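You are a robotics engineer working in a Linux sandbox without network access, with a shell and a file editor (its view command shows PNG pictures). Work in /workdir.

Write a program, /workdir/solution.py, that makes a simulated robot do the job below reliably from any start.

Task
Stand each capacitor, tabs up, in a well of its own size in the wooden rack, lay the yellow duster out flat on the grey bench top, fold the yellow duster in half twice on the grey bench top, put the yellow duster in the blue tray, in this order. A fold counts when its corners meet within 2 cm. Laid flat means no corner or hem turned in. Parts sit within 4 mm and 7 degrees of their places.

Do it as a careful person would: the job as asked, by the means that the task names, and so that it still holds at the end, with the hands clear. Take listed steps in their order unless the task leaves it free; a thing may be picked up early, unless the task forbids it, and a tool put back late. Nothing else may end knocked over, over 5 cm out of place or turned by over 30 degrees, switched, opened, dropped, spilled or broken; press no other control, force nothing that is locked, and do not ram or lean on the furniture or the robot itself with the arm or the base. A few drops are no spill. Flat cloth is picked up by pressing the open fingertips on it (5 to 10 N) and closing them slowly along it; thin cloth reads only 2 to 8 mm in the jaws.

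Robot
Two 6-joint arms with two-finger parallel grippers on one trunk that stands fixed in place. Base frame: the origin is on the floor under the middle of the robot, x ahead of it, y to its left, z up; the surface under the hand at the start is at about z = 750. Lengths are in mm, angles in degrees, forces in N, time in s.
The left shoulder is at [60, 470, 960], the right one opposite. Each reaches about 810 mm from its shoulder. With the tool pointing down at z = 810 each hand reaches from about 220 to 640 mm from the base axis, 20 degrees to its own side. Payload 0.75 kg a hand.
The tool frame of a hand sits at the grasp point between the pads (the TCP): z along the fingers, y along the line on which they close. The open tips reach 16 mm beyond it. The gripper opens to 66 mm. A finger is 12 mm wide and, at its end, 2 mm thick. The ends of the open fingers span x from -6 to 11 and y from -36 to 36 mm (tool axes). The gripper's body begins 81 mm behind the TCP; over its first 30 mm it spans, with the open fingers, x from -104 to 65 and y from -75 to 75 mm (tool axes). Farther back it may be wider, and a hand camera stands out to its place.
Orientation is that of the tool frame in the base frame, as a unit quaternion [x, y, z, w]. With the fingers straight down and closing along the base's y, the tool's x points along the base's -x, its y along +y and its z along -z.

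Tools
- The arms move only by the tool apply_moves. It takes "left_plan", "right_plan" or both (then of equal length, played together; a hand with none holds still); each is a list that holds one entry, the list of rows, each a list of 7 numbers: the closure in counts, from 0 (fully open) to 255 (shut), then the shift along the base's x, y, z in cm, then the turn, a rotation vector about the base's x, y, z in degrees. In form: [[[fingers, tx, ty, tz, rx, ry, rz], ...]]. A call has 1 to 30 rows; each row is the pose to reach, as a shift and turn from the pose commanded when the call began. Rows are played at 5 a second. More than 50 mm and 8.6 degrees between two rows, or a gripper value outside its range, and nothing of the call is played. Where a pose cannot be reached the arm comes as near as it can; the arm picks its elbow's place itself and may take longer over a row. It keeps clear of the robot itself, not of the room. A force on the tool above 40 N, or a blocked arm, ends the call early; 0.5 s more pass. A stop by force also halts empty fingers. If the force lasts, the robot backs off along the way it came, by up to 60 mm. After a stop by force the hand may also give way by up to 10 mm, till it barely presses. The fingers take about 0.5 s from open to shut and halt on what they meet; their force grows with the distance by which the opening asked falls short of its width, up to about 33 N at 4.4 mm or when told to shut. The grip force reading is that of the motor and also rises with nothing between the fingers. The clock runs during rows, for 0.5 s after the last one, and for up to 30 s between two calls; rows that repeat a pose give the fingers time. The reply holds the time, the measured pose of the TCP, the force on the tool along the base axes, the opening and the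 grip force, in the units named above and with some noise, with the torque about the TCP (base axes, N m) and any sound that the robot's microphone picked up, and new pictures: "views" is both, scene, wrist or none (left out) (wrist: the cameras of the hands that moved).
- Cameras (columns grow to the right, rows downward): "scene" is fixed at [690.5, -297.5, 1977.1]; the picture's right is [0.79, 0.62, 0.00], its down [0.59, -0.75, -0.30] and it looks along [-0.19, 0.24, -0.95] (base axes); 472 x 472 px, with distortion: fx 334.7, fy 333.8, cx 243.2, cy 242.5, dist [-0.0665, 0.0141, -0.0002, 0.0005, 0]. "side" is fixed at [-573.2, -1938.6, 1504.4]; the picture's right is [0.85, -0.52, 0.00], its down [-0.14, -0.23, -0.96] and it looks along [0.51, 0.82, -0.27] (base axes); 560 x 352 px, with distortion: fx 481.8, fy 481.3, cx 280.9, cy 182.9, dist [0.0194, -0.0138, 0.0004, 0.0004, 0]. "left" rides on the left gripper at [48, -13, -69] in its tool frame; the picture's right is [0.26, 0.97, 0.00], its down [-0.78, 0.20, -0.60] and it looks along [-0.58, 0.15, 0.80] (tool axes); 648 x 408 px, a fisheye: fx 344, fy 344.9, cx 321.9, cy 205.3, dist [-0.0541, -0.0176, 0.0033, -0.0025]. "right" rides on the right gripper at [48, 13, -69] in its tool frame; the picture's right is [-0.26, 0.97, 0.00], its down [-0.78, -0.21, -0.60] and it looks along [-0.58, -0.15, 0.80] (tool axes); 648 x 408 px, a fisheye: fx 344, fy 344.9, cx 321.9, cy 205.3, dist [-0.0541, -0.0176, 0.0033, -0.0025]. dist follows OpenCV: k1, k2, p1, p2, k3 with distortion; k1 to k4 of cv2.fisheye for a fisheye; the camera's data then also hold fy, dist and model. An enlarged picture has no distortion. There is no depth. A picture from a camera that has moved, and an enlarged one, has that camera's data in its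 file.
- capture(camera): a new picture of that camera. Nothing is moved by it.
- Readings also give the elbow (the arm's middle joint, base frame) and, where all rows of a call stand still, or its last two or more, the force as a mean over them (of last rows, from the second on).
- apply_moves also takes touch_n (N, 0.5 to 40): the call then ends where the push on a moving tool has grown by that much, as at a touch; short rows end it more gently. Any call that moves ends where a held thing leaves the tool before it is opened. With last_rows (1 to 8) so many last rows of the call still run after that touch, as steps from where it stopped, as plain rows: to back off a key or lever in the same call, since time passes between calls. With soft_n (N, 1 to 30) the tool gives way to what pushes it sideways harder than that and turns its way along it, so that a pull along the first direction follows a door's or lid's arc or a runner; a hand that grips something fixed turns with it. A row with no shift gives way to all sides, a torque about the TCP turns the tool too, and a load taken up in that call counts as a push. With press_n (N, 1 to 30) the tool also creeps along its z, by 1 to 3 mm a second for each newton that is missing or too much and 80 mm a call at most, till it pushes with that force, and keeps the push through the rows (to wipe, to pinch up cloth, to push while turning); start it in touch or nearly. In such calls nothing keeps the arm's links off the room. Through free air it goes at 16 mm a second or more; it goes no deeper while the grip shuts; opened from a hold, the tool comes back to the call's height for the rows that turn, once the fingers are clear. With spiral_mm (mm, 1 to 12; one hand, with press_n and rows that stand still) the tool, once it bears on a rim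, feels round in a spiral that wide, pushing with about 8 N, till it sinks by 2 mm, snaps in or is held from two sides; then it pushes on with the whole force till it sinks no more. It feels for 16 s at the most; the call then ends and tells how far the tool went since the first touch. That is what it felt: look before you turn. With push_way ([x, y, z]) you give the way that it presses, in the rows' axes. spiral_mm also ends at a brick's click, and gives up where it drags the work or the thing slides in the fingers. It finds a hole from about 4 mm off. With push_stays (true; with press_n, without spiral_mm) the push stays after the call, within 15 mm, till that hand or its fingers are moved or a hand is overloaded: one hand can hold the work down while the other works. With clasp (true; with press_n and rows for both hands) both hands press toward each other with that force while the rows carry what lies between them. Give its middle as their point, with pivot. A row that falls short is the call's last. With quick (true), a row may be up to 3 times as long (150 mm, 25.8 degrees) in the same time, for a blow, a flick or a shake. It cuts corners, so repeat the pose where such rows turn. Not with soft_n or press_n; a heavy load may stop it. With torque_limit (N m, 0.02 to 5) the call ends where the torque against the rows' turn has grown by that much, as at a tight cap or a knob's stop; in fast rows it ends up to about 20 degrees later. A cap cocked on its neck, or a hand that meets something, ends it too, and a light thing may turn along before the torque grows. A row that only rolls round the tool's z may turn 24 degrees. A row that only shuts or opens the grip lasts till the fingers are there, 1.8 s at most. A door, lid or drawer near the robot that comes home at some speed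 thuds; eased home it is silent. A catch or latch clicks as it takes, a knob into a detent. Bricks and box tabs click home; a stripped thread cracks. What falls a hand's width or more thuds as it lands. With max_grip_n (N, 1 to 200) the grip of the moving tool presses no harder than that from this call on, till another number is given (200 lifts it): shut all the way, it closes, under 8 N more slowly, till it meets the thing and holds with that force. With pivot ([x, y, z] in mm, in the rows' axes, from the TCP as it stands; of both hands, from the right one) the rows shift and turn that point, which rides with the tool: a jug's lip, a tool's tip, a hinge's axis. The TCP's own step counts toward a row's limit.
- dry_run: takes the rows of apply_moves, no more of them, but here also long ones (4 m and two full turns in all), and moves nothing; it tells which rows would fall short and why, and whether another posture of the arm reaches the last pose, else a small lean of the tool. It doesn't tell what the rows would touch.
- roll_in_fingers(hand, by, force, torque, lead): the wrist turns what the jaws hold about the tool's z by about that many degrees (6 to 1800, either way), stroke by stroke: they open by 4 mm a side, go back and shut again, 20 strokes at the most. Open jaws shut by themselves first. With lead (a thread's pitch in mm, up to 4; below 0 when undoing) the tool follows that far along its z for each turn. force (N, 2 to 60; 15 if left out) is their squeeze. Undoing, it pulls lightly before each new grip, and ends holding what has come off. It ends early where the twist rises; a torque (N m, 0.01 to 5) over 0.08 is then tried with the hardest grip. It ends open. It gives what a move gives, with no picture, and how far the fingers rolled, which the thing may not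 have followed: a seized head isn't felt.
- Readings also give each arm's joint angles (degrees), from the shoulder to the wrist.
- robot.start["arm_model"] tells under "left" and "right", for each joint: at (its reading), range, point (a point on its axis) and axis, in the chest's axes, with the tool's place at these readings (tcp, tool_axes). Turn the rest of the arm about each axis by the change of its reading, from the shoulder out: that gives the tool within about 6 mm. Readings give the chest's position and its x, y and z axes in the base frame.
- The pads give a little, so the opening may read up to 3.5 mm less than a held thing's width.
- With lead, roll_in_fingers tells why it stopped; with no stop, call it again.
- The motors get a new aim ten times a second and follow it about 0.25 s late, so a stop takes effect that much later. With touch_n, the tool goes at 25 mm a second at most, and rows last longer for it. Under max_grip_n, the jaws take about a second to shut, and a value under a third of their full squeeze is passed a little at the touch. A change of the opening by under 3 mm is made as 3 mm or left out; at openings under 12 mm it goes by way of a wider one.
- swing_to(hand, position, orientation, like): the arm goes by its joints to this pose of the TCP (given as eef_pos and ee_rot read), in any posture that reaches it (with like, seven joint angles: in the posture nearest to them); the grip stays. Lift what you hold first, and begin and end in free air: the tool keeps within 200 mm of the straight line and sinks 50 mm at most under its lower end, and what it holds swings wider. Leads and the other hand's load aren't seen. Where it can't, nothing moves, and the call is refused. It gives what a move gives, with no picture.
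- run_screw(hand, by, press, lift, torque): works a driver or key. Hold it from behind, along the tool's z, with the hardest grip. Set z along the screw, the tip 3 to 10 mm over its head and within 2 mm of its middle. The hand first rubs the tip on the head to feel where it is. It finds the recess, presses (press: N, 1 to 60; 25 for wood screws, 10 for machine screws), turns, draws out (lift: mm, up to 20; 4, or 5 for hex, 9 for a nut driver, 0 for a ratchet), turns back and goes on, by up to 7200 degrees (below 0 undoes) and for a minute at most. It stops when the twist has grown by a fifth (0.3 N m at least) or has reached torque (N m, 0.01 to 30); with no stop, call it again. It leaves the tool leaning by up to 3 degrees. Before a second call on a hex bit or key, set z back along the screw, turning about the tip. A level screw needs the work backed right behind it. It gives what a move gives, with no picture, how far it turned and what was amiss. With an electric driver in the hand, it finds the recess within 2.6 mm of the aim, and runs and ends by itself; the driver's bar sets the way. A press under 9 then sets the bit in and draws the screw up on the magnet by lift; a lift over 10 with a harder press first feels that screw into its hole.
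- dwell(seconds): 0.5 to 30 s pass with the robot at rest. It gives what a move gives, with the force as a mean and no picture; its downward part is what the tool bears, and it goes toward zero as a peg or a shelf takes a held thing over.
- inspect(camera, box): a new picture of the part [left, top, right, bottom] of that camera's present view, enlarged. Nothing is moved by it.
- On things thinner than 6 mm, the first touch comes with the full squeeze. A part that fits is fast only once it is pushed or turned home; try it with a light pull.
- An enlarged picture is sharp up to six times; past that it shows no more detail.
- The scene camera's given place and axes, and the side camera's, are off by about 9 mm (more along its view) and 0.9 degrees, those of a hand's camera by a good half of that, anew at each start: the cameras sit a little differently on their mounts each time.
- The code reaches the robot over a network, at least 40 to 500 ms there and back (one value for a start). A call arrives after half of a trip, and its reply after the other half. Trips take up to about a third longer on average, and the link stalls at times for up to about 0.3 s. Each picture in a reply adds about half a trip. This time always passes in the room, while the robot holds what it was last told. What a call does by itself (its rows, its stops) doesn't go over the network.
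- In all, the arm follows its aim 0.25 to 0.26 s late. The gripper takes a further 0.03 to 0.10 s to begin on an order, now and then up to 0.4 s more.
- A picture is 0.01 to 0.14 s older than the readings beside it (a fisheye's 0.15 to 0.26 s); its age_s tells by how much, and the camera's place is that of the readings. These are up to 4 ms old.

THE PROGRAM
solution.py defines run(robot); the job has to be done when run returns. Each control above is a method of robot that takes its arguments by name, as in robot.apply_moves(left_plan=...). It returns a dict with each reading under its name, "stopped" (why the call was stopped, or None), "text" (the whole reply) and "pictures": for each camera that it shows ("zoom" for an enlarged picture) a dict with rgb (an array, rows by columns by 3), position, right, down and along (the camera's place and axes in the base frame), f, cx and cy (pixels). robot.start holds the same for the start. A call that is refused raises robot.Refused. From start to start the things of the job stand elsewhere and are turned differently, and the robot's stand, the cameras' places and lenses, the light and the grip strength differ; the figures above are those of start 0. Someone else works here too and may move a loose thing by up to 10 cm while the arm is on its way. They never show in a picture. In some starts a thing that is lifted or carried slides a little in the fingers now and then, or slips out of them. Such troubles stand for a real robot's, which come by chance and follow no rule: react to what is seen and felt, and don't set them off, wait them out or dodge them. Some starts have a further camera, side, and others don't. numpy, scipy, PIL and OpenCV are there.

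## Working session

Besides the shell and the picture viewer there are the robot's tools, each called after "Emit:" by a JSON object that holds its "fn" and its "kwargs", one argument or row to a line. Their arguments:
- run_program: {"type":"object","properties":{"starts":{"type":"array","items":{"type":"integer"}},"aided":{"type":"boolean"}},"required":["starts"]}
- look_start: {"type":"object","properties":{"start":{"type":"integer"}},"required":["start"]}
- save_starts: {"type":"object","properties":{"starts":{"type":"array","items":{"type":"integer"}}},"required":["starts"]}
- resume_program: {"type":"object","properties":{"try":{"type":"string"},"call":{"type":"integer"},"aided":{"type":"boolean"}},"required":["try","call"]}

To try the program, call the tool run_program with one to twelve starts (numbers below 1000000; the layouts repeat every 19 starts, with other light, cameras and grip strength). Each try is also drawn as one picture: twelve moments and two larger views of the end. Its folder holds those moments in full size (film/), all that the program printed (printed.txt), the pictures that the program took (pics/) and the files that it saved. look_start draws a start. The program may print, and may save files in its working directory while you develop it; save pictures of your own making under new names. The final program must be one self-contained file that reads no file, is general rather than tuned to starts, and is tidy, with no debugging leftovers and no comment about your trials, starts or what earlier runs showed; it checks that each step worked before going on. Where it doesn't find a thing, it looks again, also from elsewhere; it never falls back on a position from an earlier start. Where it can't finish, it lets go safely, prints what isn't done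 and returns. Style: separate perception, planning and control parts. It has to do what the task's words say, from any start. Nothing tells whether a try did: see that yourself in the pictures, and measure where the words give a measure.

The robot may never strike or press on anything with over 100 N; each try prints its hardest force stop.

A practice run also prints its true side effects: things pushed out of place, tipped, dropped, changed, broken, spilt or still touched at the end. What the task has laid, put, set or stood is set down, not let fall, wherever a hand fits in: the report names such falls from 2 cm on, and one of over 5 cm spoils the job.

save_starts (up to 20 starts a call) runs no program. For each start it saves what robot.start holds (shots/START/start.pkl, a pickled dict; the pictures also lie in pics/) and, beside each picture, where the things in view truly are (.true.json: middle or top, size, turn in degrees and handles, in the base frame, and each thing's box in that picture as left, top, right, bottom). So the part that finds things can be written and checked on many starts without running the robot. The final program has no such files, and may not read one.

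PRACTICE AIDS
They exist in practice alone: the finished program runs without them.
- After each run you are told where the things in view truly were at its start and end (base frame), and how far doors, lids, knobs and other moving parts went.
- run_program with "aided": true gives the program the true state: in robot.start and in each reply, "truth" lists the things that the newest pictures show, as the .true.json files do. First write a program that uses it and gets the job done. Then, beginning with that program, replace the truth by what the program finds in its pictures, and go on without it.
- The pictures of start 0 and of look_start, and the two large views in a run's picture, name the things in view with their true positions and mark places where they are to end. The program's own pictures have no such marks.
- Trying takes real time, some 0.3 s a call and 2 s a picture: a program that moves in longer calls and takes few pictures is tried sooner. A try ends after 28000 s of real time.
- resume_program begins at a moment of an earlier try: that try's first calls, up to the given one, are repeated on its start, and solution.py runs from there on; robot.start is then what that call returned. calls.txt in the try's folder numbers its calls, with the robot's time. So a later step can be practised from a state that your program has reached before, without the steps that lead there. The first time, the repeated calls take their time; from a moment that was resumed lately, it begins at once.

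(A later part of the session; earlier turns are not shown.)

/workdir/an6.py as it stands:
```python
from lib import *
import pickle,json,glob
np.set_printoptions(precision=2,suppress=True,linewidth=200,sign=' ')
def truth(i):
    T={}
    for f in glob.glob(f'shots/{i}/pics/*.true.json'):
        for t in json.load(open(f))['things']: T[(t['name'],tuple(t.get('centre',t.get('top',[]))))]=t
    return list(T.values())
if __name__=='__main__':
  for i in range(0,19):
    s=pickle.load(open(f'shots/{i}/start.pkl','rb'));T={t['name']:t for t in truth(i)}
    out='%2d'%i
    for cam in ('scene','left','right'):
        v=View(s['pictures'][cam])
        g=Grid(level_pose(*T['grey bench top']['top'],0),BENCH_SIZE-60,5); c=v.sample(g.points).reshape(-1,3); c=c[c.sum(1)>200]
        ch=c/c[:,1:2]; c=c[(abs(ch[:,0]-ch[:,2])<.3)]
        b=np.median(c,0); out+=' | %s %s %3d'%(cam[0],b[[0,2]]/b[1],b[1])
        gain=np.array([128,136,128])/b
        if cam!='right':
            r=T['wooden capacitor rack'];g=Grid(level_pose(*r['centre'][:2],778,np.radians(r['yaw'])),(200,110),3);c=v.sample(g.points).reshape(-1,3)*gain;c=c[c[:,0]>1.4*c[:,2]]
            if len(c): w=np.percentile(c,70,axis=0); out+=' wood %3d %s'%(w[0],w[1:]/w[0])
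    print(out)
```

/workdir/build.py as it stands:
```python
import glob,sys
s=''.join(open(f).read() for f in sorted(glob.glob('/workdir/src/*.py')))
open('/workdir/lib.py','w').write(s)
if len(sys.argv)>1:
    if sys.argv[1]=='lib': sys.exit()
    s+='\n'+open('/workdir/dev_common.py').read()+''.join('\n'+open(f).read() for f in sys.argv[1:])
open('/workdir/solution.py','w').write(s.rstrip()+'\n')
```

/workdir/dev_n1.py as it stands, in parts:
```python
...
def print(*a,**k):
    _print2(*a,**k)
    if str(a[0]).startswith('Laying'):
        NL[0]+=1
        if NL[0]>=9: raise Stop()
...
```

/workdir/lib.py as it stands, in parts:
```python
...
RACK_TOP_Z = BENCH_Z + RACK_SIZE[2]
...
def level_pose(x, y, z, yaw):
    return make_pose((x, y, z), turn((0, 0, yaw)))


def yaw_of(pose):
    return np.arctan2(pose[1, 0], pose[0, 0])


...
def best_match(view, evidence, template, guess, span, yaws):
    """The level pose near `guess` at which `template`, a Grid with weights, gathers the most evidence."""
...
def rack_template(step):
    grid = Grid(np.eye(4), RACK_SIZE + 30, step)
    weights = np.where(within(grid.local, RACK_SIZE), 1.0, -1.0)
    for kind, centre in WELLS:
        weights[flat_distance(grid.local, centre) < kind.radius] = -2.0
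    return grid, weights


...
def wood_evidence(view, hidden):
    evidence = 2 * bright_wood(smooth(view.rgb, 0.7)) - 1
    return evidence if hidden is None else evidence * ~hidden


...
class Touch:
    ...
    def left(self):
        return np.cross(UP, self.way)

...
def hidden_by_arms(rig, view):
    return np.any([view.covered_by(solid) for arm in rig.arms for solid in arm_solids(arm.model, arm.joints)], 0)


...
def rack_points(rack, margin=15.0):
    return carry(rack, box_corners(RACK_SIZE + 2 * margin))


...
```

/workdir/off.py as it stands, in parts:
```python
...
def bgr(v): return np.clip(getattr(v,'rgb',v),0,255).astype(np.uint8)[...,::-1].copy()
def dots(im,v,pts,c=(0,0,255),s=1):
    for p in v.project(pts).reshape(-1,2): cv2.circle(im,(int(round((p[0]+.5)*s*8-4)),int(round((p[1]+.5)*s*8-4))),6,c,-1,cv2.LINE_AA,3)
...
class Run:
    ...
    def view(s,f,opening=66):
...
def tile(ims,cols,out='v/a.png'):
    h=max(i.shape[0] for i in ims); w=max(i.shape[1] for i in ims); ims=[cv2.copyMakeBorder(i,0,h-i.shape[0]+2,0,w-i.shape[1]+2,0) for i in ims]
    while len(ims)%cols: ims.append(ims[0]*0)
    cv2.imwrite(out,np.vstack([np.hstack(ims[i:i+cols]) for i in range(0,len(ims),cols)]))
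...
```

```bash
cd /workdir; grep -v "^STATE" runs/123_start26/log.txt | cut -c1-250 | head -42; cat src/j_survey.py
```

```text
  photograph_rack call 18 t 27.3 (4, 4)
  calibrate call 18 t 27.3 (array([ 585.79,  380.52]), array([ 1,  1,  1,  1,  1]))
  photograph_rack call 31 t 53.3 (6, 6)
  calibrate call 31 t 53.3 (array([ 585.67,  379.75]), array([ 1,  1,  1,  1,  1,  1,  1,  1,  1,  1,  1]))
  photograph_rack call 53 t 90.6 (7, 7)
  calibrate call 53 t 90.6 (array([ 585.06,  375.84]), array([ 1,  1,  1,  1,  1,  1,  1,  1,  1,  1,  1,  1,  1,  1,  1,  1,  1,  1]))
gauge [ 0.6   3.68  0.    0.    0.   -0.38]
bench [ 602.86  116.21] wall 653.2119233903891
  list_capacitors call 62 t 97.8 [('white', 404, 238, None), ('white', 447, 418, None), ('silver', 324, 346, None), ('silver', 354, 526, None), ('blue', 308, 401, None), ('black', 519, 554, None), ('blue', 297, 497, None), ('black', 336, 221, None)]
  next_transfer call 62 t 97.8 ('white', 2.0, 0.0, 0.0)
  next_shift call 62 t 97.8 None
  sight_standing call 64 t 117.7 white [ 447.36  417.71  750.  ] -> [ 447.89  418.57  750.09]
  carry_capacitor call 69 t 127.4 white slide [ 0.  0.  0.] (np.True_, True) rack [ 585.01  376.28] -111.6 op 28.0
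  stand_in_well call 77 t 143.4 
  next_transfer call 77 t 143.4 ('black', 6.0, 0.0, 10.0)
  next_shift call 77 t 143.4 None
  sight_standing call 79 t 146.5 black [ 519.36  554.21  750.  ] -> [ 519.    553.97  749.8 ]
  carry_capacitor call 85 t 158.6 black slide [ 0.  0.  0.] (np.True_, True) rack [ 585.11  376.45] -111.5 op 38.4
  carry_capacitor call 93 t 172.9 black slide [ 0.  0.  0.] (np.True_, True) rack [ 585.08  376.08] -111.6 op 38.4
  stand_in_well call 101 t 189.2 
  next_transfer call 101 t 189.2 ('white', 3.0, 0.0, -20.0)
  next_shift call 101 t 189.2 None
  sight_standing call 103 t 192.2 white [ 403.86  237.71  750.  ] -> [ 403.64  237.41  750.02]
  carry_capacitor call 109 t 204.0 white slide [ 0.  0.  0.] (np.True_, True) rack [ 584.68  376.22] -111.6 op 28.0
  stand_in_well call 114 t 215.6 
  next_transfer call 114 t 215.6 ('silver', 4.0, 0.0, -10.0)
  next_shift call 114 t 215.6 None
  sight_standing call 116 t 219.1 silver [ 324.36  345.71  750.  ] -> [ 324.49  346.27  750.02]
  carry_capacitor call 121 t 229.6 silver slide [ 0.  0.  0.] (np.True_, True) rack [ 584.74  376.43] -111.6 op 33.6
  stand_in_well call 129 t 246.5 
  next_transfer call 129 t 246.5 ('silver', 5.0, 0.0, 10.0)
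  next_shift call 129 t 246.5 None
  sight_standing call 131 t 250.4 silver [ 354.36  525.71  750.  ] -> [ 355.38  526.31  750.05]
  carry_capacitor call 136 t 260.6 silver slide [ 0.  0.  0.] (np.True_, True) rack [ 584.72  376.22] -111.6 op 32.8
  stand_in_well call 141 t 272.3 
  next_transfer call 141 t 272.3 ('blue', 0.0, 10.0, -10.0)
  next_shift call 141 t 272.3 None
  sight_standing call 143 t 276.3 blue [ 307.86  401.21  750.  ] -> [ 307.69  400.89  749.76]
  carry_capacitor call 149 t 291.0 blue slide [ 0.  0.  0.] (np.True_, False) rack [ 584.72  376.22] -111.6 op 23.6
  carry_capacitor call 151 t 297.3 blue slide [ 0.  0.  0.] (np.True_, True) rack [ 584.16  375.34] -111.5 op 23.6
  carry_capacitor call 155 t 305.4 blue slide [ 0.  0.  0.] (np.True_, True) rack [ 584.96  376.3 ] -111.6 op 23.6
  carry_capacitor call 160 t 314.7 blue slide [ 0.  0.  0.] (np.True_, True) rack [ 585.26  376.4 ] -111.6 op 23.6


# ======================================================================================================
# The job: looking round
# ======================================================================================================

def hidden_by_arms(rig, view):
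    return np.any([view.covered_by(solid) for arm in rig.arms for solid in arm_solids(arm.model, arm.joints)], 0)


def hand_view(rig, arm):
    """A picture from a hand's camera and the mask of what its fingers hide."""
    view = rig.look(arm)
    return view, hidden_by_fingers(view, arm.pose, arm.opening)


def rack_points(rack, margin=15.0):
    return carry(rack, box_corners(RACK_SIZE + 2 * margin))


def find_furniture(rig, room):
    scene = rig.overview()
    room.bench = find_bench(scene)
    room.card = find_card(scene, room.bench)
    room.tray = find_tray(scene, level_pose(500, 0, BENCH_Z + TRAY_SIZE[2], 0), 400, 88)


def rack_from_above(rig, room):
    """Finds the rack with the scene camera; gives the picture and its mask."""
    view = rig.overview()
    rough = search_rack(view, level_pose(520, 200, RACK_TOP_Z, -np.pi / 2), 320, 88, hidden_by_arms(rig, view))
    view = rig.overview(rack_points(rough, 25))
    hidden = hidden_by_arms(rig, view)
    room.place_rack(search_rack(view, rough, 12, 4, hidden))
    hidden |= hidden_by_capacitors(room.capacitors, view)
    sighting = fit_rack(view, room.rack, level=True, hidden=hidden)
    if sighting is not None and sighting.sure:
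        room.place_rack(sighting.pose)
    return view, hidden


def scene_shot(rig, room):
    """Sights the rack with the scene camera; if the left arm hides it, that rests elsewhere from now on."""
    for rest in RESTS['left']:
        rig.left.rest = rest
        rig.move({arm: [arm.rest] for arm in rig.arms})
        view, hidden = rack_from_above(rig, room)
        sighting = fit_rack(view, room.rack, level=False, hidden=hidden)
        if sighting is not None and sighting.support > 200 and sighting.share > 0.6:
            return RackShot.of(None, None, inverse(rig.scene_pose) @ sighting.pose, sighting.information)
    raise Trouble('the scene camera does not show the rack')


def follow_furniture(rig, room, view):
    """Finds the tray and the rack anew if this picture of the scene camera shows them elsewhere."""
    tray = next((tray for tray in (find_tray(view, room.tray, *scope) for scope in ((120, 32), (320, 88))) if tray is not None), room.tray)
    if separation(tray, room.tray)[0] > 6:
        room.tray = tray
    if separation(search_rack(view, room.rack, 120, 32, hidden_by_arms(rig, view)), room.rack)[0] > 12:
        rack_from_above(rig, room)


def photograph_rack(rig, room, arm, ways):
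    """Takes one hand round the rack; gives its shots of the rack, and each whole picture with the joints behind it."""
    shots, pictures = [], []
    for pose in survey_poses(room, arm.model, ways):
        rig.go(arm, pose)
        view, hidden = hand_view(rig, arm)
        pictures.append((view, arm.joints))
        rough = aim_at_rack(view, room.rack, hidden)
        if np.linalg.norm(view.position - rough[:3, 3]) > 350:
            view = rig.look(arm, rack_points(rough))
        for _ in range(2):
            sighting = fit_rack(view, rough, level=False, hidden=hidden_by_fingers(view, arm.pose, arm.opening))
            if sighting is not None and sighting.support > 150 and sighting.share > 0.65:
                shots.append(RackShot.of(arm.model, arm.joints, inverse(arm.pose @ arm.model.seat) @ sighting.pose, sighting.information))
                break
            rough = rough if sighting is None else sighting.pose
    return shots, pictures


def calibrate_on_rack(rig, room):
    """Calibrates both arms and the scene camera, in stages; gives the left hand's views."""
    shots, pictures, fingers = [scene_shot(rig, room)], {arm: [] for arm in rig.arms}, {}
    find_furniture(rig, room)
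    for side, ways in SURVEY_STAGES:
        arm = getattr(rig, side)
        if arm is rig.right:
            rig.go(rig.left, lifted(rig.left.pose, max(0.0, 960 - rig.left.position[2])), rig.left.rest)
        new_shots, new_pictures = photograph_rack(rig, room, arm, ways)
        if len(new_shots) < len(ways) / 2:
            raise Trouble(f'the {side} hand does not see the rack')
        shots, pictures[arm] = shots + new_shots, pictures[arm] + new_pictures
        views = [view.placed(arm.model.mount) for view, _ in pictures[arm]]
        fingers[arm.model] = (views[0], find_fingertips(views))
        rig.scene_pose, room.rack, trusted = calibrate(shots, fingers, rig.scene_given, room.rack)
        if not trusted[0] or trusted.mean() < 0.75:
            raise Trouble('the cameras do not agree on the rack')
        if ways is SURVEY_STAGES[0][1]:
            find_furniture(rig, room)
    rig.go(rig.right, rig.right.rest)
    rack = room.rack
    rack_from_above(rig, room)
    if separation(rack, room.rack)[0] > 3:
        raise Trouble('the rack has been moved')
    find_furniture(rig, room)
    model = rig.left.model
    return [view.placed(model.tool(joints) @ model.seat) for view, joints in pictures[rig.left]]


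def survey(rig):
    """Finds the fixed things and calibrates the robot; gives the room and the left hand's views of it."""
    room = Room()
    for _ in range(3):
        try:
            return room, calibrate_on_rack(rig, room)
        except Trouble as trouble:
            print(f'Looking round again: {trouble}.')
    raise Trouble('the robot could not be calibrated on the rack')
```

```bash
cd /workdir; cat src/k_racking.py; grep -n "def find_rack" -B2 -A60 src/c_perception.py
```

```text
# ======================================================================================================
# The job: the capacitors
# ======================================================================================================

TRAVEL_Z = 875.0                             # an empty hand at this height passes over everything that stands


def travel(rig, room, arm, pose):
    """Takes an empty hand to a pose, over the things on the bench."""
    rig.go(arm, *route_over(room, arm.pose, pose, hand_points(FULL_OPENING), floor=TRAVEL_Z))


def track_rack(room, view, hidden):
    """Corrects the rack's pose from a picture; tells whether that shows it about where it was."""
    sighting = fit_rack(view, room.rack, level=True, hidden=hidden | hidden_by_capacitors(room.capacitors, view))
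    if sighting is None or not sighting.sure:
        return False
    change = pose_change(inverse(room.rack) @ sighting.pose)[[0, 1, 5]]
    x, y, yaw = np.linalg.solve(sighting.information + np.diag([4.0, 4.0, 20.0]), sighting.information @ change)
    room.place_rack(room.rack @ level_pose(x, y, 0, np.radians(yaw)))
    return True


def scene_tiles(rig, room):
    """Enlarged pictures of the bench's left half from the scene camera, with their masks."""
    views = [rig.overview(circle(185, 16)[0] + (room.front + ahead, room.wall - back, BENCH_Z + 40))
             for ahead, back in itertools.product((110, 350), (150, 390))]
    return [(view, hidden_by_arms(rig, view)) for view in views]


def scout(rig, room, turn_number):
    """Looks for the rack and all capacitors anew; each turn looks from somewhat other places."""
    arm, pictures = rig.left, []
    arm.closure = 0.0
    for pose in scouting_poses(room, arm.model, 35 * min(turn_number, 1) * heading(2.4 * turn_number)):
        travel(rig, room, arm, pose)
        pictures.append(hand_view(rig, arm))
    travel(rig, room, arm, arm.rest)
    follow_furniture(rig, room, rig.overview())
    room.capacitors = list_capacitors(room, pictures + scene_tiles(rig, room))


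def sight_standing(rig, arm, capacitor):
    """Looks at a capacitor from just above it; gives its foot, or None if it isn't there."""
    view, hidden = hand_view(rig, arm)
    found = CapacitorSearch([(view, hidden)]).standing(make_pose(capacitor.foot), (110, 110), (capacitor.kind,), step=1.0)
    near = [each for score, each in found if score > 0.3 and flat_distance(each.foot, capacitor.foot) < 8]
    return fit_standing(view, near[0], hidden) if near else None


def holds(arm, kind):
    return -4.5 < arm.opening - 2 * kind.radius < 2.5 and arm.grip_force > 8


def take_capacitor(rig, room, capacitor, lean, yaw):
    """Grips an upright capacitor; gives the hold."""
    arm, kind = rig.left, capacitor.kind
    held = upright_hold(kind, lean)
    arm.closure = closure_for(2 * kind.radius + GRIP_ROOM)
    travel(rig, room, arm, lifted(hand_for(held, capacitor.foot, yaw), 48))
    foot = sight_standing(rig, arm, capacitor)
    if foot is None:
        raise Trouble(f'the {kind.name} capacitor is not where it was')
    capacitor.pose = make_pose(foot)
    grip = hand_for(held, foot, yaw)
    rig.go(arm, lifted(grip, 30), grip, speed=80)
    rig.settle(arm, grip, tolerance=2.0, tries=2)
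    rig.grip({arm: 0.0}, rows=4)
    if not holds(arm, kind):
        raise Trouble(f'the fingers missed the {kind.name} capacitor')
    arm.friction.expect_new_load()
    view, hidden = hand_view(rig, arm)
    held = shifted(held, (inverse(arm.pose) @ make_pose(foot) - held)[:3, 3] * (1, 0, 1))
    return Hold(kind, held, view.placed(arm.model.seat), hidden)


def carry_capacitor(rig, room, capacitor, hold, foot, yaw):
    """Carries a capacitor till its foot is there, and looks; tells if it has stayed fast, and if the rack is in its place."""
    arm = rig.left
    points = np.vstack([hand_points(arm.opening), Capacitor(hold.kind, hold.pose).hull(4)])
    rig.go(arm, *route_over(room, arm.pose, hand_for(hold.pose, foot, yaw), points, (capacitor,)), speed=120)
    view, hidden = hand_view(rig, arm)
    if not holds(arm, hold.kind):
        raise Trouble(f'the {hold.kind.name} capacitor has slipped out')
    slide = hold.update(view.placed(arm.model.seat))
    capacitor.pose = arm.pose @ hold.pose
    return slide < 2, track_rack(room, view, hidden)


def let_go(rig, capacitor):
    arm = rig.left
    rig.grip({arm: 2 * capacitor.kind.radius + RELEASE_ROOM}, rows=2)
    arm.friction.expect_new_load()
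    rig.go(arm, lifted(arm.pose, 50), speed=100, free=False)


def stand_in_well(rig, room, capacitor, hold, well):
    """Lowers a held capacitor into a well; if it meets the rim, it is lifted and aimed anew."""
    arm, misses, rack_sought = rig.left, 0, False
    for _ in range(12):
        _, yaw = best_yaw(room, arm.model, capacitor, hold.pose, room.well_floor(well), RELEASE_ROOM)
        if yaw is None:
            raise Trouble(f'there is no way into the {hold.kind.name} well')

        def over_rim(height):
            aside = (misses > 1) * 1.5 * heading(2.4 * misses)
            return hand_for(hold.pose, room.well_floor(well) + aside + (WELL_DEPTH + height) * UP, yaw)

        fast, rack_seen = carry_capacitor(rig, room, capacitor, hold, room.well_floor(well) + (WELL_DEPTH + 20) * UP, yaw)
        if not rack_seen and not rack_sought:
            carry_capacitor(rig, room, capacitor, hold, np.array([300.0, room.wall - 200, TRAVEL_Z]), yaw)
            rack_from_above(rig, room)
            rack_sought = True
        elif fast:
            rig.go(arm, over_rim(4), speed=50)
            rig.settle(arm, over_rim(4), tolerance=1.3, tries=3)
            rig.go(arm, over_rim(-7), speed=20, free=False)
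            if (arm.pose @ hold.pose)[2, 3] < RACK_TOP_Z - 3.5:
                rig.go(arm, over_rim(-WELL_DEPTH - 1.5), speed=30, free=False)
                if (arm.pose @ hold.pose)[2, 3] < RACK_TOP_Z - WELL_DEPTH + 5:
                    capacitor.well, capacitor.pose = well, make_pose(room.well_floor(well))
                    return let_go(rig, capacitor)
            rig.go(arm, over_rim(20), speed=50, free=False)
            misses, rack_sought = misses + 1, False
    raise Trouble(f'the {hold.kind.name} capacitor does not go into its well')


def set_capacitor_down(rig, room, capacitor, hold):
    """Stands a held capacitor on the nearest free part of the bench."""
    arm = rig.left
    for foot in free_spots(room, capacitor, arm.position):
        _, yaw = best_yaw(room, arm.model, capacitor, hold.pose, foot, RELEASE_ROOM)
        if yaw is not None:
            carry_capacitor(rig, room, capacitor, hold, foot + 20 * UP, yaw)
            rig.go(arm, hand_for(hold.pose, foot + 6 * UP, yaw), speed=50)
            rig.go(arm, hand_for(hold.pose, foot - 1.5 * UP, yaw), speed=20, free=False)
            capacitor.pose = make_pose(foot)
            return let_go(rig, capacitor)


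def back_off(rig, arm):
    """Takes an empty hand straight up, clear of the things on the bench."""
    rig.grip({arm: min(FULL_OPENING, arm.opening + RELEASE_ROOM)})
    rig.go(arm, lifted(arm.pose, max(0.0, TRAVEL_Z - arm.position[2])), speed=80, free=False)


def move_capacitor(rig, room, capacitor, well, lean, yaw):
    """Takes one capacitor to its well; if that fails, the hand ends empty and clear, and the trouble is passed on."""
    arm, hold = rig.left, None
    try:
        hold = take_capacitor(rig, room, capacitor, lean, yaw)
        stand_in_well(rig, room, capacitor, hold, well)
    except Trouble:
        if hold is not None and holds(arm, hold.kind):
            set_capacitor_down(rig, room, capacitor, hold)
        back_off(rig, arm)
        raise


def shift_capacitor(rig, room, capacitor, grip, route):
    """Takes a capacitor that has fallen over, or stands awkwardly, to a free spot on the bench."""
    arm = rig.left

    def swing(pose):
        rig.go(arm, *(swing_route(room, arm.model, arm.pose, pose) or route_over(room, arm.pose, pose, hand_points(arm.opening))), spin=50)

    arm.closure = closure_for(2 * capacitor.kind.radius + GRIP_ROOM)
    swing(RESTS['left'][0])
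    swing(lifted(grip, 50))
    try:
        rig.go(arm, grip, speed=60, free=False)
        rig.grip({arm: 0.0}, rows=4)
        if not holds(arm, capacitor.kind):
            raise Trouble(f'the fingers missed the {capacitor.kind.name} capacitor')
        rig.go(arm, lifted(grip, WELL_DEPTH + 5), speed=30, free=False)
        rig.go(arm, *route[:-1], lifted(route[-1], 15), speed=120, spin=45, free=False)
        rig.go(arm, route[-1], speed=25, free=False)
        capacitor.well, capacitor.pose = None, route[-1] @ inverse(grip) @ capacitor.pose
        let_go(rig, capacitor)
    finally:
        back_off(rig, arm)
        swing(RESTS['left'][0])


def work_through(rig, room):
    """Seats capacitors till one has to be shifted first; if the hand doesn't get at that one, it shifts those round it."""
    model = rig.left.model
    while room.loose_capacitors():
        transfer = next_transfer(room, model, may_crowd=False)
        stuck = [] if transfer else stuck_capacitors(room, model)
        if shift := next_shift(room, model, stuck):
            return shift_capacitor(rig, room, *shift)
        if transfer := transfer or next_transfer(room, model, may_crowd=True):
            move_capacitor(rig, room, *transfer)
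            continue
        for neighbour in room.neighbours(stuck[0].middle, stuck[0]) if stuck else ():
            if shift := next_shift(room, model, [neighbour]):
                shift_capacitor(rig, room, *shift)
                if next_shift(room, model, stuck[:1]):
                    break
        return


def rack_capacitors(rig, room, views):
    """Stands all capacitors in their wells, and sees that they are there."""
    arm = rig.left
    pictures = [(view, hidden_by_fingers(view, view.pose @ inverse(arm.model.seat), FULL_OPENING)) for view in views]
    room.capacitors = list_capacitors(room, pictures + scene_tiles(rig, room))
    for turn_number in range(16):
        try:
            if len(room.capacitors) == len(WELLS) or turn_number % 2:     # one that isn't seen might be knocked over
                work_through(rig, room)
        except Trouble as trouble:
            print(f'Looking again: {trouble}.')
        scout(rig, room, turn_number)
        if room.all_seated():
            return
    raise Trouble('not all capacitors are in their wells')
```

```bash
cd /workdir; grep -v "^STATE" runs/123_start26/log.txt | cut -c1-280 | sed -n 43,68p; grep -n "def search_rack" -B1 -A40 src/c_perception.py; grep -n "def aim_at_rack" -A16 src/c_perception.py;  grep -n "class Sighting" -A22 src/c_perception.py; ls runs/123_start26/pics | sed -n 75,130p | tr '\n' ' '
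```

```text
  stand_in_well call 166 t 327.9 
  next_transfer call 166 t 327.9 ('black', 7.0, 0.0, -20.0)
  next_shift call 166 t 327.9 None
  sight_standing call 168 t 332.1 black [ 336.36  221.21  750.  ] -> [ 337.08  220.64  749.77]
  carry_capacitor call 174 t 343.5 black slide [ 0.  0.  0.] (np.True_, True) rack [ 584.85  376.07] -111.7 op 38.8
  stand_in_well call 182 t 360.0 
  next_transfer call 182 t 360.0 ('blue', 1.0, 0.0, 0.0)
  next_shift call 182 t 360.0 None
  sight_standing call 184 t 363.8 blue [ 297.36  497.21  750.  ] -> [ 296.12  497.34  749.82]
  carry_capacitor call 189 t 374.6 blue slide [ 0.  0.  0.] (np.True_, True) rack [ 584.96  376.22] -111.7 op 22.8
  stand_in_well call 196 t 389.5 
  follow_furniture call 212 t 416.4 ([449, -248], [790, 142])
  list_capacitors call 216 t 416.4 [('black', 591, 284, None), ('silver', 635, 394, None), ('black', 611, 340, None), ('silver', 579, 416, None), ('white', 535, 646, None), ('white', 457, 646, None)]
  scout call 216 t 416.4 
  next_transfer call 216 t 416.4 None
  stuck_capacitors call 216 t 416.4 ['white', 'white']
  next_shift call 216 t 416.4 None
  next_transfer call 216 t 416.4 None
  next_shift call 216 t 416.4 None
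  follow_furniture call 228 t 476.0 ([449, -248], [790, 142])
  list_capacitors call 232 t 476.0 [('black', 540, 307, None), ('blue', 605, 472, None), ('white', 584, 421, None), ('silver', 635, 395, None), ('white', 722, 256, None), ('silver', 650, 313, None)]
  scout call 232 t 476.0 
  follow_furniture call 242 t 510.6 ([449, -248], [790, 142])
  list_capacitors call 246 t 510.6 [('blue', 606, 472, None), ('black', 540, 307, None), ('white', 584, 419, None), ('silver', 629, 397, None), ('silver', 472, 132, None), ('black', 656, 325, None)]
  scout call 246 t 510.6 
  next_transfer call 246 t 510.6 None
158-
159:def search_rack(view, guess, span, turns, hidden=None):
160-    """A rough pose of the rack's top within `span` mm and `turns` degrees of `guess`."""
161-    evidence = wood_evidence(view, hidden)
162-    _, rough = best_match(view, evidence, rack_template(4), guess, span, np.radians(np.arange(-turns, turns + 1, 4)))
163-    return best_match(view, evidence, rack_template(2), rough, 8, np.radians(np.arange(-3, 4)))[1]
164-
165-
166-def aim_at_rack(view, rack, hidden=None):
167-    """Where a rack of known pose seems to be to a camera that may be turned by some degrees."""
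168-    sight = rack[:3, 3] - view.position
169-    distance, across = np.linalg.norm(sight), unit(np.cross(rack[:3, 1], sight))
170-    screen = make_pose(rack[:3, 3], np.array([across, np.cross(unit(sight), across), unit(sight)]).T)
171-    grid, (plan, weights) = Grid(np.eye(4), (270, 270), 1.5), rack_template(1)
172-    rays = carry(screen, grid.local) - view.position
173-    top = view.position + rays * ((rack[2, 3] - view.position[2]) / np.minimum(rays[..., 2:], -1))
174-    cells = plan.cell(carry(inverse(rack), top)).astype(np.float32)
175-    template = cv2.remap(weights.astype(np.float32), cells[..., 0], cells[..., 1], cv2.INTER_LINEAR)
176-    yaws = np.radians(np.arange(-8, 9, 2))
177-    _, found = best_match(view, wood_evidence(view, hidden), (grid, template), screen, 0.14 * distance + 15, yaws)
178-    swing = turn(np.cross(unit(sight), unit(found[:3, 3] - view.position))) @ found[:3, :3] @ screen[:3, :3].T
179-    return make_pose(view.position + swing @ sight, swing @ rack[:3, :3])
180-
181-
182-@dataclass
183-class Sighting:
184-    """The rack's pose as one picture shows it, the weight of each of its free parts, and how many edge points agree."""
185-    pose: np.ndarray
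186-    information: np.ndarray
187-    support: int
188-    share: float
189-
190-    @property
191-    def sure(self):
192-        return self.support >= 40 and self.share > 0.6 and np.linalg.eigvalsh(self.information)[0] > 0.2
193-
194-
195-def fit_rack(view, guess, level, hidden=None):
196-    """The pose of the rack's top from its edges, or None; with `level` it only shifts and turns on the bench."""
197-    points, tangents, woodward, parts = rack_edges()
198-    free = [0, 1, 5] if level else list(range(6))
199-    pose = guess
166:def aim_at_rack(view, rack, hidden=None):
167-    """Where a rack of known pose seems to be to a camera that may be turned by some degrees."""
168-    sight = rack[:3, 3] - view.position
169-    distance, across = np.linalg.norm(sight), unit(np.cross(rack[:3, 1], sight))
170-    screen = make_pose(rack[:3, 3], np.array([across, np.cross(unit(sight), across), unit(sight)]).T)
171-    grid, (plan, weights) = Grid(np.eye(4), (270, 270), 1.5), rack_template(1)
172-    rays = carry(screen, grid.local) - view.position
173-    top = view.position + rays * ((rack[2, 3] - view.position[2]) / np.minimum(rays[..., 2:], -1))
174-    cells = plan.cell(carry(inverse(rack), top)).astype(np.float32)
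175-    template = cv2.remap(weights.astype(np.float32), cells[..., 0], cells[..., 1], cv2.INTER_LINEAR)
176-    yaws = np.radians(np.arange(-8, 9, 2))
177-    _, found = best_match(view, wood_evidence(view, hidden), (grid, template), screen, 0.14 * distance + 15, yaws)
178-    swing = turn(np.cross(unit(sight), unit(found[:3, 3] - view.position))) @ found[:3, :3] @ screen[:3, :3].T
179-    return make_pose(view.position + swing @ sight, swing @ rack[:3, :3])
180-
181-
182-@dataclass
183:class Sighting:
184-    """The rack's pose as one picture shows it, the weight of each of its free parts, and how many edge points agree."""
185-    pose: np.ndarray
186-    information: np.ndarray
187-    support: int
188-    share: float
189-
190-    @property
191-    def sure(self):
192-        return self.support >= 40 and self.share > 0.6 and np.linalg.eigvalsh(self.information)[0] > 0.2
193-
194-
195-def fit_rack(view, guess, level, hidden=None):
196-    """The pose of the rack's top from its edges, or None; with `level` it only shifts and turns on the bench."""
197-    points, tangents, woodward, parts = rack_edges()
198-    free = [0, 1, 5] if level else list(range(6))
199-    pose = guess
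200-
201-    def moved(change):
202-        full = np.zeros(6)
203-        full[free] = change[:-1]
204-        return pose @ small_pose(full)
205-
070_zoom.json 070_zoom.png 071_scene.json 071_scene.png 072_scene.json 072_scene.png 073_zoom.json 073_zoom.png 074_zoom.json 074_zoom.png 075_zoom.json 075_zoom.png 076_zoom.json 076_zoom.png 079_left.json 079_left.png 082_left.json 082_left.png 085_left.json 085_left.png 097_left.json 097_left.png 102_left.json 102_left.png 104_left.json 104_left.png 114_left.json 114_left.png 126_left.json 126_left.png 130_left.json 130_left.png 133_left.json 133_left.png 141_left.json 141_left.png 144_left.json 144_left.png 147_left.json 147_left.png 158_left.json 158_left.png 162_left.json 162_left.png 164_left.json 164_left.png 172_left.json 172_left.png 176_left.json 176_left.png 179_left.json 179_left.png 181_left.json 181_left.png 182_scene.json 182_scene.png 
```

```bash
cd /workdir; sed -n 196,216p runs/123_start26/calls.txt | tr '\n' ';'; ls runs/123_start26/pics | grep png | sed -n 52,75p | tr '\n' ' '; cat off.py; sed -n 95,158p src/c_perception.py; cat mont.py
```

```text
196 389.5 s apply_moves;197 394.3 s apply_moves;198 394.8 s capture;199 397.6 s apply_moves;200 398.1 s capture;201 401.0 s apply_moves;202 401.5 s capture;203 405.1 s apply_moves;204 405.6 s capture;205 408.4 s apply_moves;206 408.9 s capture;207 411.8 s apply_moves;208 412.3 s capture;209 416.4 s apply_moves;210 416.9 s capture;211 417.8 s capture;212 418.7 s inspect;213 419.5 s inspect;214 420.2 s inspect;215 421.0 s inspect;216 421.8 s inspect;126_left.png 130_left.png 133_left.png 141_left.png 144_left.png 147_left.png 158_left.png 162_left.png 164_left.png 172_left.png 176_left.png 179_left.png 181_left.png 182_scene.png 183_zoom.png 185_left.png 190_left.png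 200_left.png 204_left.png 206_left.png 217_left.png 221_left.png 223_left.png 233_left.png from lib import *
exec(open('/workdir/dev_common.py').read())
from an6 import truth
from mont import mont
def bgr(v): return np.clip(getattr(v,'rgb',v),0,255).astype(np.uint8)[...,::-1].copy()
def dots(im,v,pts,c=(0,0,255),s=1):
    for p in v.project(pts).reshape(-1,2): cv2.circle(im,(int(round((p[0]+.5)*s*8-4)),int(round((p[1]+.5)*s*8-4))),6,c,-1,cv2.LINE_AA,3)
import json,glob,sys
def pic(f):
    d=json.load(open(f[:-4]+'.json')); d['rgb']=cv2.imread(f)[...,::-1]; return d
class Run:
    def __init__(s,run,state='racked',frm=None):
        s.dir='runs/'+run; s.rig,s.E=load_state(None,f'runs/{frm or run}/{state}.pkl'); s.room=s.E['room']
        s.files=sorted(glob.glob(s.dir+'/pics/*.png'),key=lambda f:int(f.split('/')[-1].split('_')[0]))
        s.calls=[l.split() for l in open(s.dir+'/calls.txt')]
        pc=[int(c[0]) for c in s.calls if c[-1] in('capture','inspect')]
        fs=[f for f in s.files if int(f.split('/')[-1].split('_')[0])>0]
        s.bycall=dict(zip(pc[-len(fs):],fs))
    def view(s,f,opening=66):
        if isinstance(f,int): f=s.bycall[f]
        v=View(pic(f)); nm=f.split('_')[-1][:-4]; rig=s.rig
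        if nm=='side': return v
        if np.linalg.norm(v.position-rig.scene_given[:3,3])<5:
            v.rgb*=GREY/bench_colour(v,rig.scene_colour); v=v.placed(rig.scene_pose@inverse(rig.scene_given)@v.pose); v.hidden=np.zeros(v.rgb.shape[:2],bool); v.side='scene'; return v
        arm=getattr(rig,nm); v.rgb*=GREY/bench_colour(v,arm.bench_colour)
        q=arm.model.chain.direct(v.pose@inverse(arm.model.mount)); tool=arm.model.tool(q); v=v.placed(tool@arm.model.seat); v.tool=tool; v.hidden=hidden_by_fingers(v,tool,opening); v.side=nm
        return v
    def views(s,last,n): return [s.view(c) for c in sorted(c for c in s.bycall if c<=last)[-n:]]

def draw_fp(fp,cs=None,h=420):
    im=bgr(fp.rgb); im[~fp.seen]=(90,0,90)
    for o in fp.outlines: cv2.polylines(im,[fp.grid.cell(o).round().astype(np.int32)],True,(255,0,0),1)
    for c in (fp.corners() if cs is None else cs):
        p=tuple(fp.grid.cell(c.point).round().astype(int).tolist())
        for s in c.sides: cv2.line(im,p,tuple(fp.grid.cell(c.point+30*s).round().astype(int).tolist()),(0,255,0) if c.true else (0,0,255),2)
    im=np.ascontiguousarray(im.transpose(1,0,2)[::-1,::-1]); k=h/im.shape[0]; H,W=im.shape[:2]; im=cv2.resize(im,None,fx=k,fy=k,interpolation=cv2.INTER_AREA)
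    for c in (fp.corners() if cs is None else cs):
        x,y=fp.grid.cell(c.point); cv2.putText(im,'%.2f'%c.likeness,(int((W-y)*k)-15,int((H-x)*k)-5),0,.45,(255,255,255),1,cv2.LINE_AA)
    return im
def tile(ims,cols,out='v/a.png'):
    h=max(i.shape[0] for i in ims); w=max(i.shape[1] for i in ims); ims=[cv2.copyMakeBorder(i,0,h-i.shape[0]+2,0,w-i.shape[1]+2,0) for i in ims]
    while len(ims)%cols: ims.append(ims[0]*0)
    cv2.imwrite(out,np.vstack([np.hstack(ims[i:i+cols]) for i in range(0,len(ims),cols)]))
def scene_view(f,rig):
    v=View(pic(f)); v.rgb*=GREY/bench_colour(v,rig.scene_colour); return v.placed(rig.scene_pose@inverse(rig.scene_given)@v.pose)
    found = inside & (best > 0) & (best < steps.shape[1] - 1) & (steps[rows, best] > least)
    best = np.clip(best, 1, steps.shape[1] - 2)
    low, top, high = (steps[rows, best + i] for i in (-1, 0, 1))
    offset = offsets[best + 4] + 0.25 * np.clip(0.5 * (low - high) / (low - 2 * top + high - 1e-9), -1, 1)
    return Edges(pixels + offset[:, None] * normals, normals, found, profiles[rows, best], profiles[rows, best + 8])


def circle(radius, count):
    """Points, tangents and outward directions."""
    outwards = heading(np.arange(count) * 2 * np.pi / count)
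    return radius * outwards, np.cross(UP, outwards), outwards


def outline(corners, spacing, trim):
    """Points, tangents and outward directions along the sides of an anticlockwise polygon."""
    points, tangents = [], []
    for first, second in zip(corners, np.roll(corners, -1, 0)):
        lengths = np.arange(trim, np.linalg.norm(second - first) - trim, spacing)
        points.append(first + lengths[:, None] * unit(second - first))
        tangents.append(np.tile(unit(second - first), (len(lengths), 1)))
    tangents = np.vstack(tangents)
    return np.vstack(points), tangents, np.cross(tangents, UP)


def best_match(view, evidence, template, guess, span, yaws):
    """The level pose near `guess` at which `template`, a Grid with weights, gathers the most evidence."""
    grid, weights = template
    best = (-np.inf, None)
    for yaw in yaws:
        area = Grid(guess @ level_pose(0, 0, 0, yaw), 2 * grid.half * grid.step + 2 * span, grid.step)
        scores = cv2.matchTemplate(view.sample(area.points, evidence), weights.astype(np.float32), cv2.TM_CCORR)
        _, score, _, cell = cv2.minMaxLoc(scores)
        if score > best[0]:
            best = (score, make_pose(area.point(np.array(cell) + grid.half), area.pose[:3, :3]))
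    return best[0] / np.abs(weights).sum(), best[1]


def within(points, size, grow=0.0):
    return np.all(np.abs(points[..., :2]) < np.asarray(size[:2]) / 2 + grow, -1)


def rack_template(step):
    grid = Grid(np.eye(4), RACK_SIZE + 30, step)
    weights = np.where(within(grid.local, RACK_SIZE), 1.0, -1.0)
    for kind, centre in WELLS:
        weights[flat_distance(grid.local, centre) < kind.radius] = -2.0
    return grid, weights


def rack_edges():
    """Points, tangents and directions toward the wood, and what each lies on: a well, a label, the top or the foot."""
    parts = [(*circle(kind.radius + WELL_PLAY, 40), centre, 'well') for kind, centre in WELLS]
    parts += [(*outline(box_corners(LABEL_SIZE), 2.4, 1.7), (kind.well_x, LABEL_Y, 0), 'label') for kind in KINDS]
    points, tangents, outwards = outline(box_corners(RACK_SIZE), 5, 9)
    parts += [(points, tangents, -outwards, -drop * UP, name) for drop, name in ((0, 'top'), (RACK_SIZE[2] - 1, 'foot'))]
    return (np.vstack([part[0] + part[3] for part in parts]), np.vstack([part[1] for part in parts]),
            np.vstack([part[2] for part in parts]), np.concatenate([[part[4]] * len(part[0]) for part in parts]))


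def wood_evidence(view, hidden):
    evidence = 2 * bright_wood(smooth(view.rgb, 0.7)) - 1
    return evidence if hidden is None else evidence * ~hidden


import sys,cv2,numpy as np,os
def mont(files,out,cols=3,h=480,labels=True):
    ims=[]
    for f in files:
        im=cv2.imread(f) if isinstance(f,str) else f
        s=h/im.shape[0]
        im=cv2.resize(im,None,fx=s,fy=s,interpolation=cv2.INTER_AREA if s<1 else cv2.INTER_CUBIC)
        if labels and isinstance(f,str): cv2.putText(im,os.path.basename(f)[:-4],(3,14),0,0.5,(0,0,255),1)
        ims.append(im)
    rows=[np.hstack(ims[i:i+cols]) for i in range(0,len(ims),cols)]
    W=max(r.shape[1] for r in rows)
    cv2.imwrite(out,np.vstack([np.pad(r,((0,0),(0,W-r.shape[1]),(0,0))) for r in rows]))
if __name__=='__main__':
    mont(sys.argv[4:],sys.argv[1],int(sys.argv[2]),int(sys.argv[3]))
```

```bash
cd /workdir; python3 build.py lib; cat > an108.py <<'E'
from off import *
r=Run('123_start26','surveyed'); rig,room=r.rig,r.room
print(room.rack[:2,3],np.degrees(yaw_of(room.rack)),rig.left.rest[:3,3])
ims=[]
for c in (210,211,212):
    v=r.view(c); im=bgr(v); hid=hidden_by_arms(rig,v); dots(im,v,rack_points(room.rack,0)); ims.append(im)
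    e=wood_evidence(v,hid); ims.append(np.dstack([(e*120+128).astype(np.uint8)]*3))
    if c<212:
        for span,t in ((120,32),(320,88)):
            g=room.rack if span==120 else level_pose(520,200,RACK_TOP_Z,-np.pi/2)
            s,p=best_match(v,e,rack_template(4),g,span,np.radians(np.arange(-t,t+1,4))); print(c,span,s,p[:2,3],np.degrees(yaw_of(p)))
        print('at place',best_match(v,e,rack_template(4),room.rack,8,np.radians([-2,0,2]))[0])
tile([ims[0],ims[1],ims[4],ims[5]],2)
E
python3 an108.py; grep -n "def bright_wood" -A8 src/*.py; grep -n "^RESTS" -A4 src/*.py
```

```text
[ 585.07  375.83] -111.62151271969803 [  260.   500.  1040.]
210 120 0.25484530089977403 [ 565.91  327.49] -111.62151271969803
210 320 0.263106088164239 [ 792.  140.] -90.0
at place 0.25262498455404697
211 120 0.25295778179722805 [ 565.91  327.49] -111.62151271969803
211 320 0.2617094509058263 [ 792.  140.] -90.0
at place 0.2509996329221978
src/c_perception.py:35:def bright_wood(rgb):
src/c_perception.py-36-    green, blue = shares(rgb)
src/c_perception.py-37-    return ramp(rgb[..., 0], 95, 135) * ramp(-np.abs(blue - 0.53), -0.2, -0.12) * ramp(-np.abs(green - 0.77), -0.14, -0.08)
src/c_perception.py-38-
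src/c_perception.py-39-
src/c_perception.py-40-def bench_grey(rgb):
src/c_perception.py-41-    level = rgb.mean(-1)
src/c_perception.py-42-    return ramp(-np.ptp(rgb, axis=-1) / (level + 1), -0.075, -0.04) * ramp(level, 65, 90) * ramp(-level, -190, -165)
src/c_perception.py-43-
src/g_planning.py:159:RESTS = {'left': [make_pose((260, 500, 1040), tool_axes()), make_pose((190, 320, 1040), tool_axes(-50))],
src/g_planning.py-160-         'right': [make_pose((280, -440, 1020), tool_axes())]}
src/g_planning.py-161-
src/g_planning.py-162-
src/g_planning.py-163-def arm_solids(model, joints):
```

View /workdir/v/a.png

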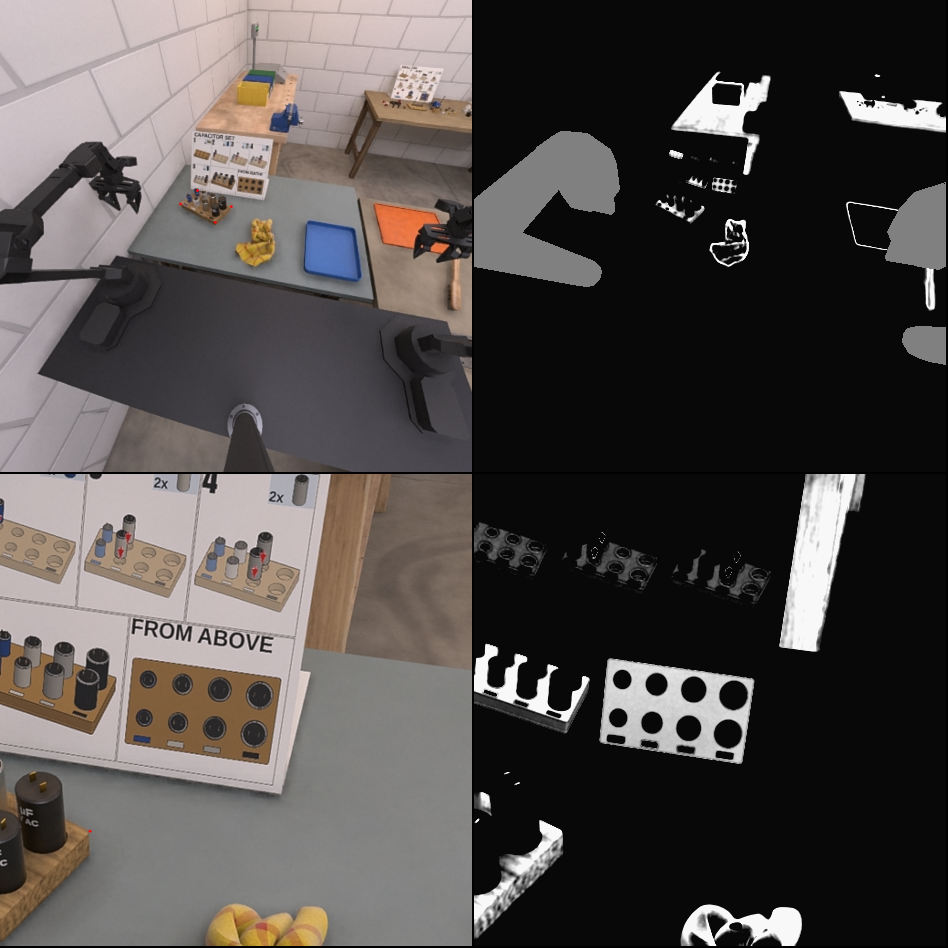

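```bash
cd /workdir; grep -n "search_rack\|CARD_\|def hidden_by_capacitors\|def covered_by" src/*.py; grep -n "def hidden_by_capacitors" -A6 src/*.py; grep -n "def covered_by" -A14 src/b_geometry.py; grep -n "def find_card" -A26 src/c_perception.py; grep -n "def box_corners" -A6 src/b_geometry.py
```

```text
src/a_head.py:28:CARD_SIZE = np.array([193.0, 420.0, 265.0])  # the instruction card, which stands like a tent
src/a_head.py:29:CARD_RIDGE = 135.0                           # behind its front foot
src/b_geometry.py:180:    def covered_by(self, points):
src/c_perception.py:159:def search_rack(view, guess, span, turns, hidden=None):
src/c_perception.py:269:    across, up = np.array([0, CARD_SIZE[1] / 2, 0]), np.array([CARD_RIDGE, 0, CARD_SIZE[2]])
src/d_capacitors.py:133:def hidden_by_capacitors(capacitors, view):
src/d_capacitors.py:138:    half = CARD_SIZE[1] / 2 + 6
src/d_capacitors.py:139:    tent = [(x, y, z) for y in (-half, half) for x, z in ((-6, 0), (CARD_SIZE[0], 0), (CARD_RIDGE, CARD_SIZE[2]))]
src/g_planning.py:103:            front = local @ unit((-CARD_SIZE[2], 0, CARD_RIDGE))
src/g_planning.py:104:            gaps = np.minimum(gaps, outside(np.c_[front, np.abs(local[:, 1]) - CARD_SIZE[1] / 2]))
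src/j_survey.py:31:    rough = search_rack(view, level_pose(520, 200, RACK_TOP_Z, -np.pi / 2), 320, 88, hidden_by_arms(rig, view))
src/j_survey.py:34:    room.place_rack(search_rack(view, rough, 12, 4, hidden))
src/j_survey.py:59:    if separation(search_rack(view, room.rack, 120, 32, hidden_by_arms(rig, view)), room.rack)[0] > 12:
src/d_capacitors.py:133:def hidden_by_capacitors(capacitors, view):
src/d_capacitors.py-134-    return np.any([view.covered_by(each.hull(1.5)) for each in capacitors] + [np.zeros(view.rgb.shape[:2], bool)], 0)
src/d_capacitors.py-135-
src/d_capacitors.py-136-
src/d_capacitors.py-137-def hidden_by_card(card, view):
src/d_capacitors.py-138-    half = CARD_SIZE[1] / 2 + 6
src/d_capacitors.py-139-    tent = [(x, y, z) for y in (-half, half) for x, z in ((-6, 0), (CARD_SIZE[0], 0), (CARD_RIDGE, CARD_SIZE[2]))]
180:    def covered_by(self, points):
181-        """Mask of the picture's part within the outline of these points."""
182-        mask = np.zeros(self.rgb.shape[:2], np.uint8)
183-        pixels = np.clip(self.project(points), -5000, 5000).reshape(-1, 2)
184-        cv2.fillConvexPoly(mask, cv2.convexHull(np.round(pixels).astype(np.int32)), 1)
185-        return mask > 0
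186-
187-    def box_round(self, points, least=40):
188-        """A square part of the picture that holds these points, as far as it can."""
189-        pixels = np.clip(self.project(points).reshape(-1, 2), 0, self.size)
190-        half = np.clip(np.ptp(pixels, axis=0).max() / 2, least, self.size.min() / 2 - 1)
191-        middle = np.clip((pixels.min(0) + pixels.max(0)) / 2, half, self.size - half)
192-        return [int(value) for value in np.r_[middle - half, middle + half]]
193-
194-
264:def find_card(view, bench):
265-    """The pose of the middle of the instruction card's front foot, or None."""
266-    level = view.rgb.mean(-1)
267-    paper = ramp(level, 145, 180) * ramp(-np.ptp(view.rgb, axis=-1) / (level + 1), -0.25, -0.17)
268-    grey = bench_grey(smooth(view.rgb, 0.7))
269-    across, up = np.array([0, CARD_SIZE[1] / 2, 0]), np.array([CARD_RIDGE, 0, CARD_SIZE[2]])
270-    u, w = np.linspace(-0.97, 0.97, 28)[:, None], np.linspace(0.03, 0.5, 8)[:, None]
271-    inner = np.vstack([u * across + 0.015 * up, 0.975 * across + w * up, -0.975 * across + w * up])
272-    outer = np.vstack([u * across - (10, 0, 0), 1.05 * across + w * up, -1.05 * across + w * up])
273-
274-    def seen(poses, points, image):
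275-        x, y, yaw = poses.T[:, :, None]
276-        return view.sample(np.stack([x + np.cos(yaw) * points[:, 0] - np.sin(yaw) * points[:, 1],
277-                                     y + np.sin(yaw) * points[:, 0] + np.cos(yaw) * points[:, 1],
278-                                     BENCH_Z + points[:, 2] + 0 * x], -1), image)
279-
280-    best = np.r_[bench[:2, 3] + (100, 150), 0.0]
281-    for spans, steps in (((200, 300, 0.6), (5, 20, 0.04)), ((10, 40, 0.04), (2, 3, 0.01))):
282-        tries = best + np.array(list(itertools.product(*(np.arange(-a, a + b / 2, b) for a, b in zip(spans, steps)))))
283-        scores = np.concatenate([(seen(part, inner, paper) * seen(part, outer, grey)).mean(1)
284-                                 for part in np.array_split(tries, 8)])
285-        best = tries[scores.argmax()]
286-    return level_pose(best[0], best[1], BENCH_Z, best[2]) if scores.max() > 0.25 else None
287-
288-
289-def find_fingertips(views):
290-    """The pixels of the open fingers' two foremost corners; `views` are in the tool frame, before changing backgrounds."""
106:def box_corners(size):
107-    """The four corners of a rectangle about the origin, anticlockwise."""
108-    return np.array([[1, 1, 0], [-1, 1, 0], [-1, -1, 0], [1, -1, 0]]) * np.r_[size[:2], 0] / 2
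109-
110-
111-def outside(gaps):
112-    """Signed distance from a solid, given the distances past each of its perpendicular faces."""
```

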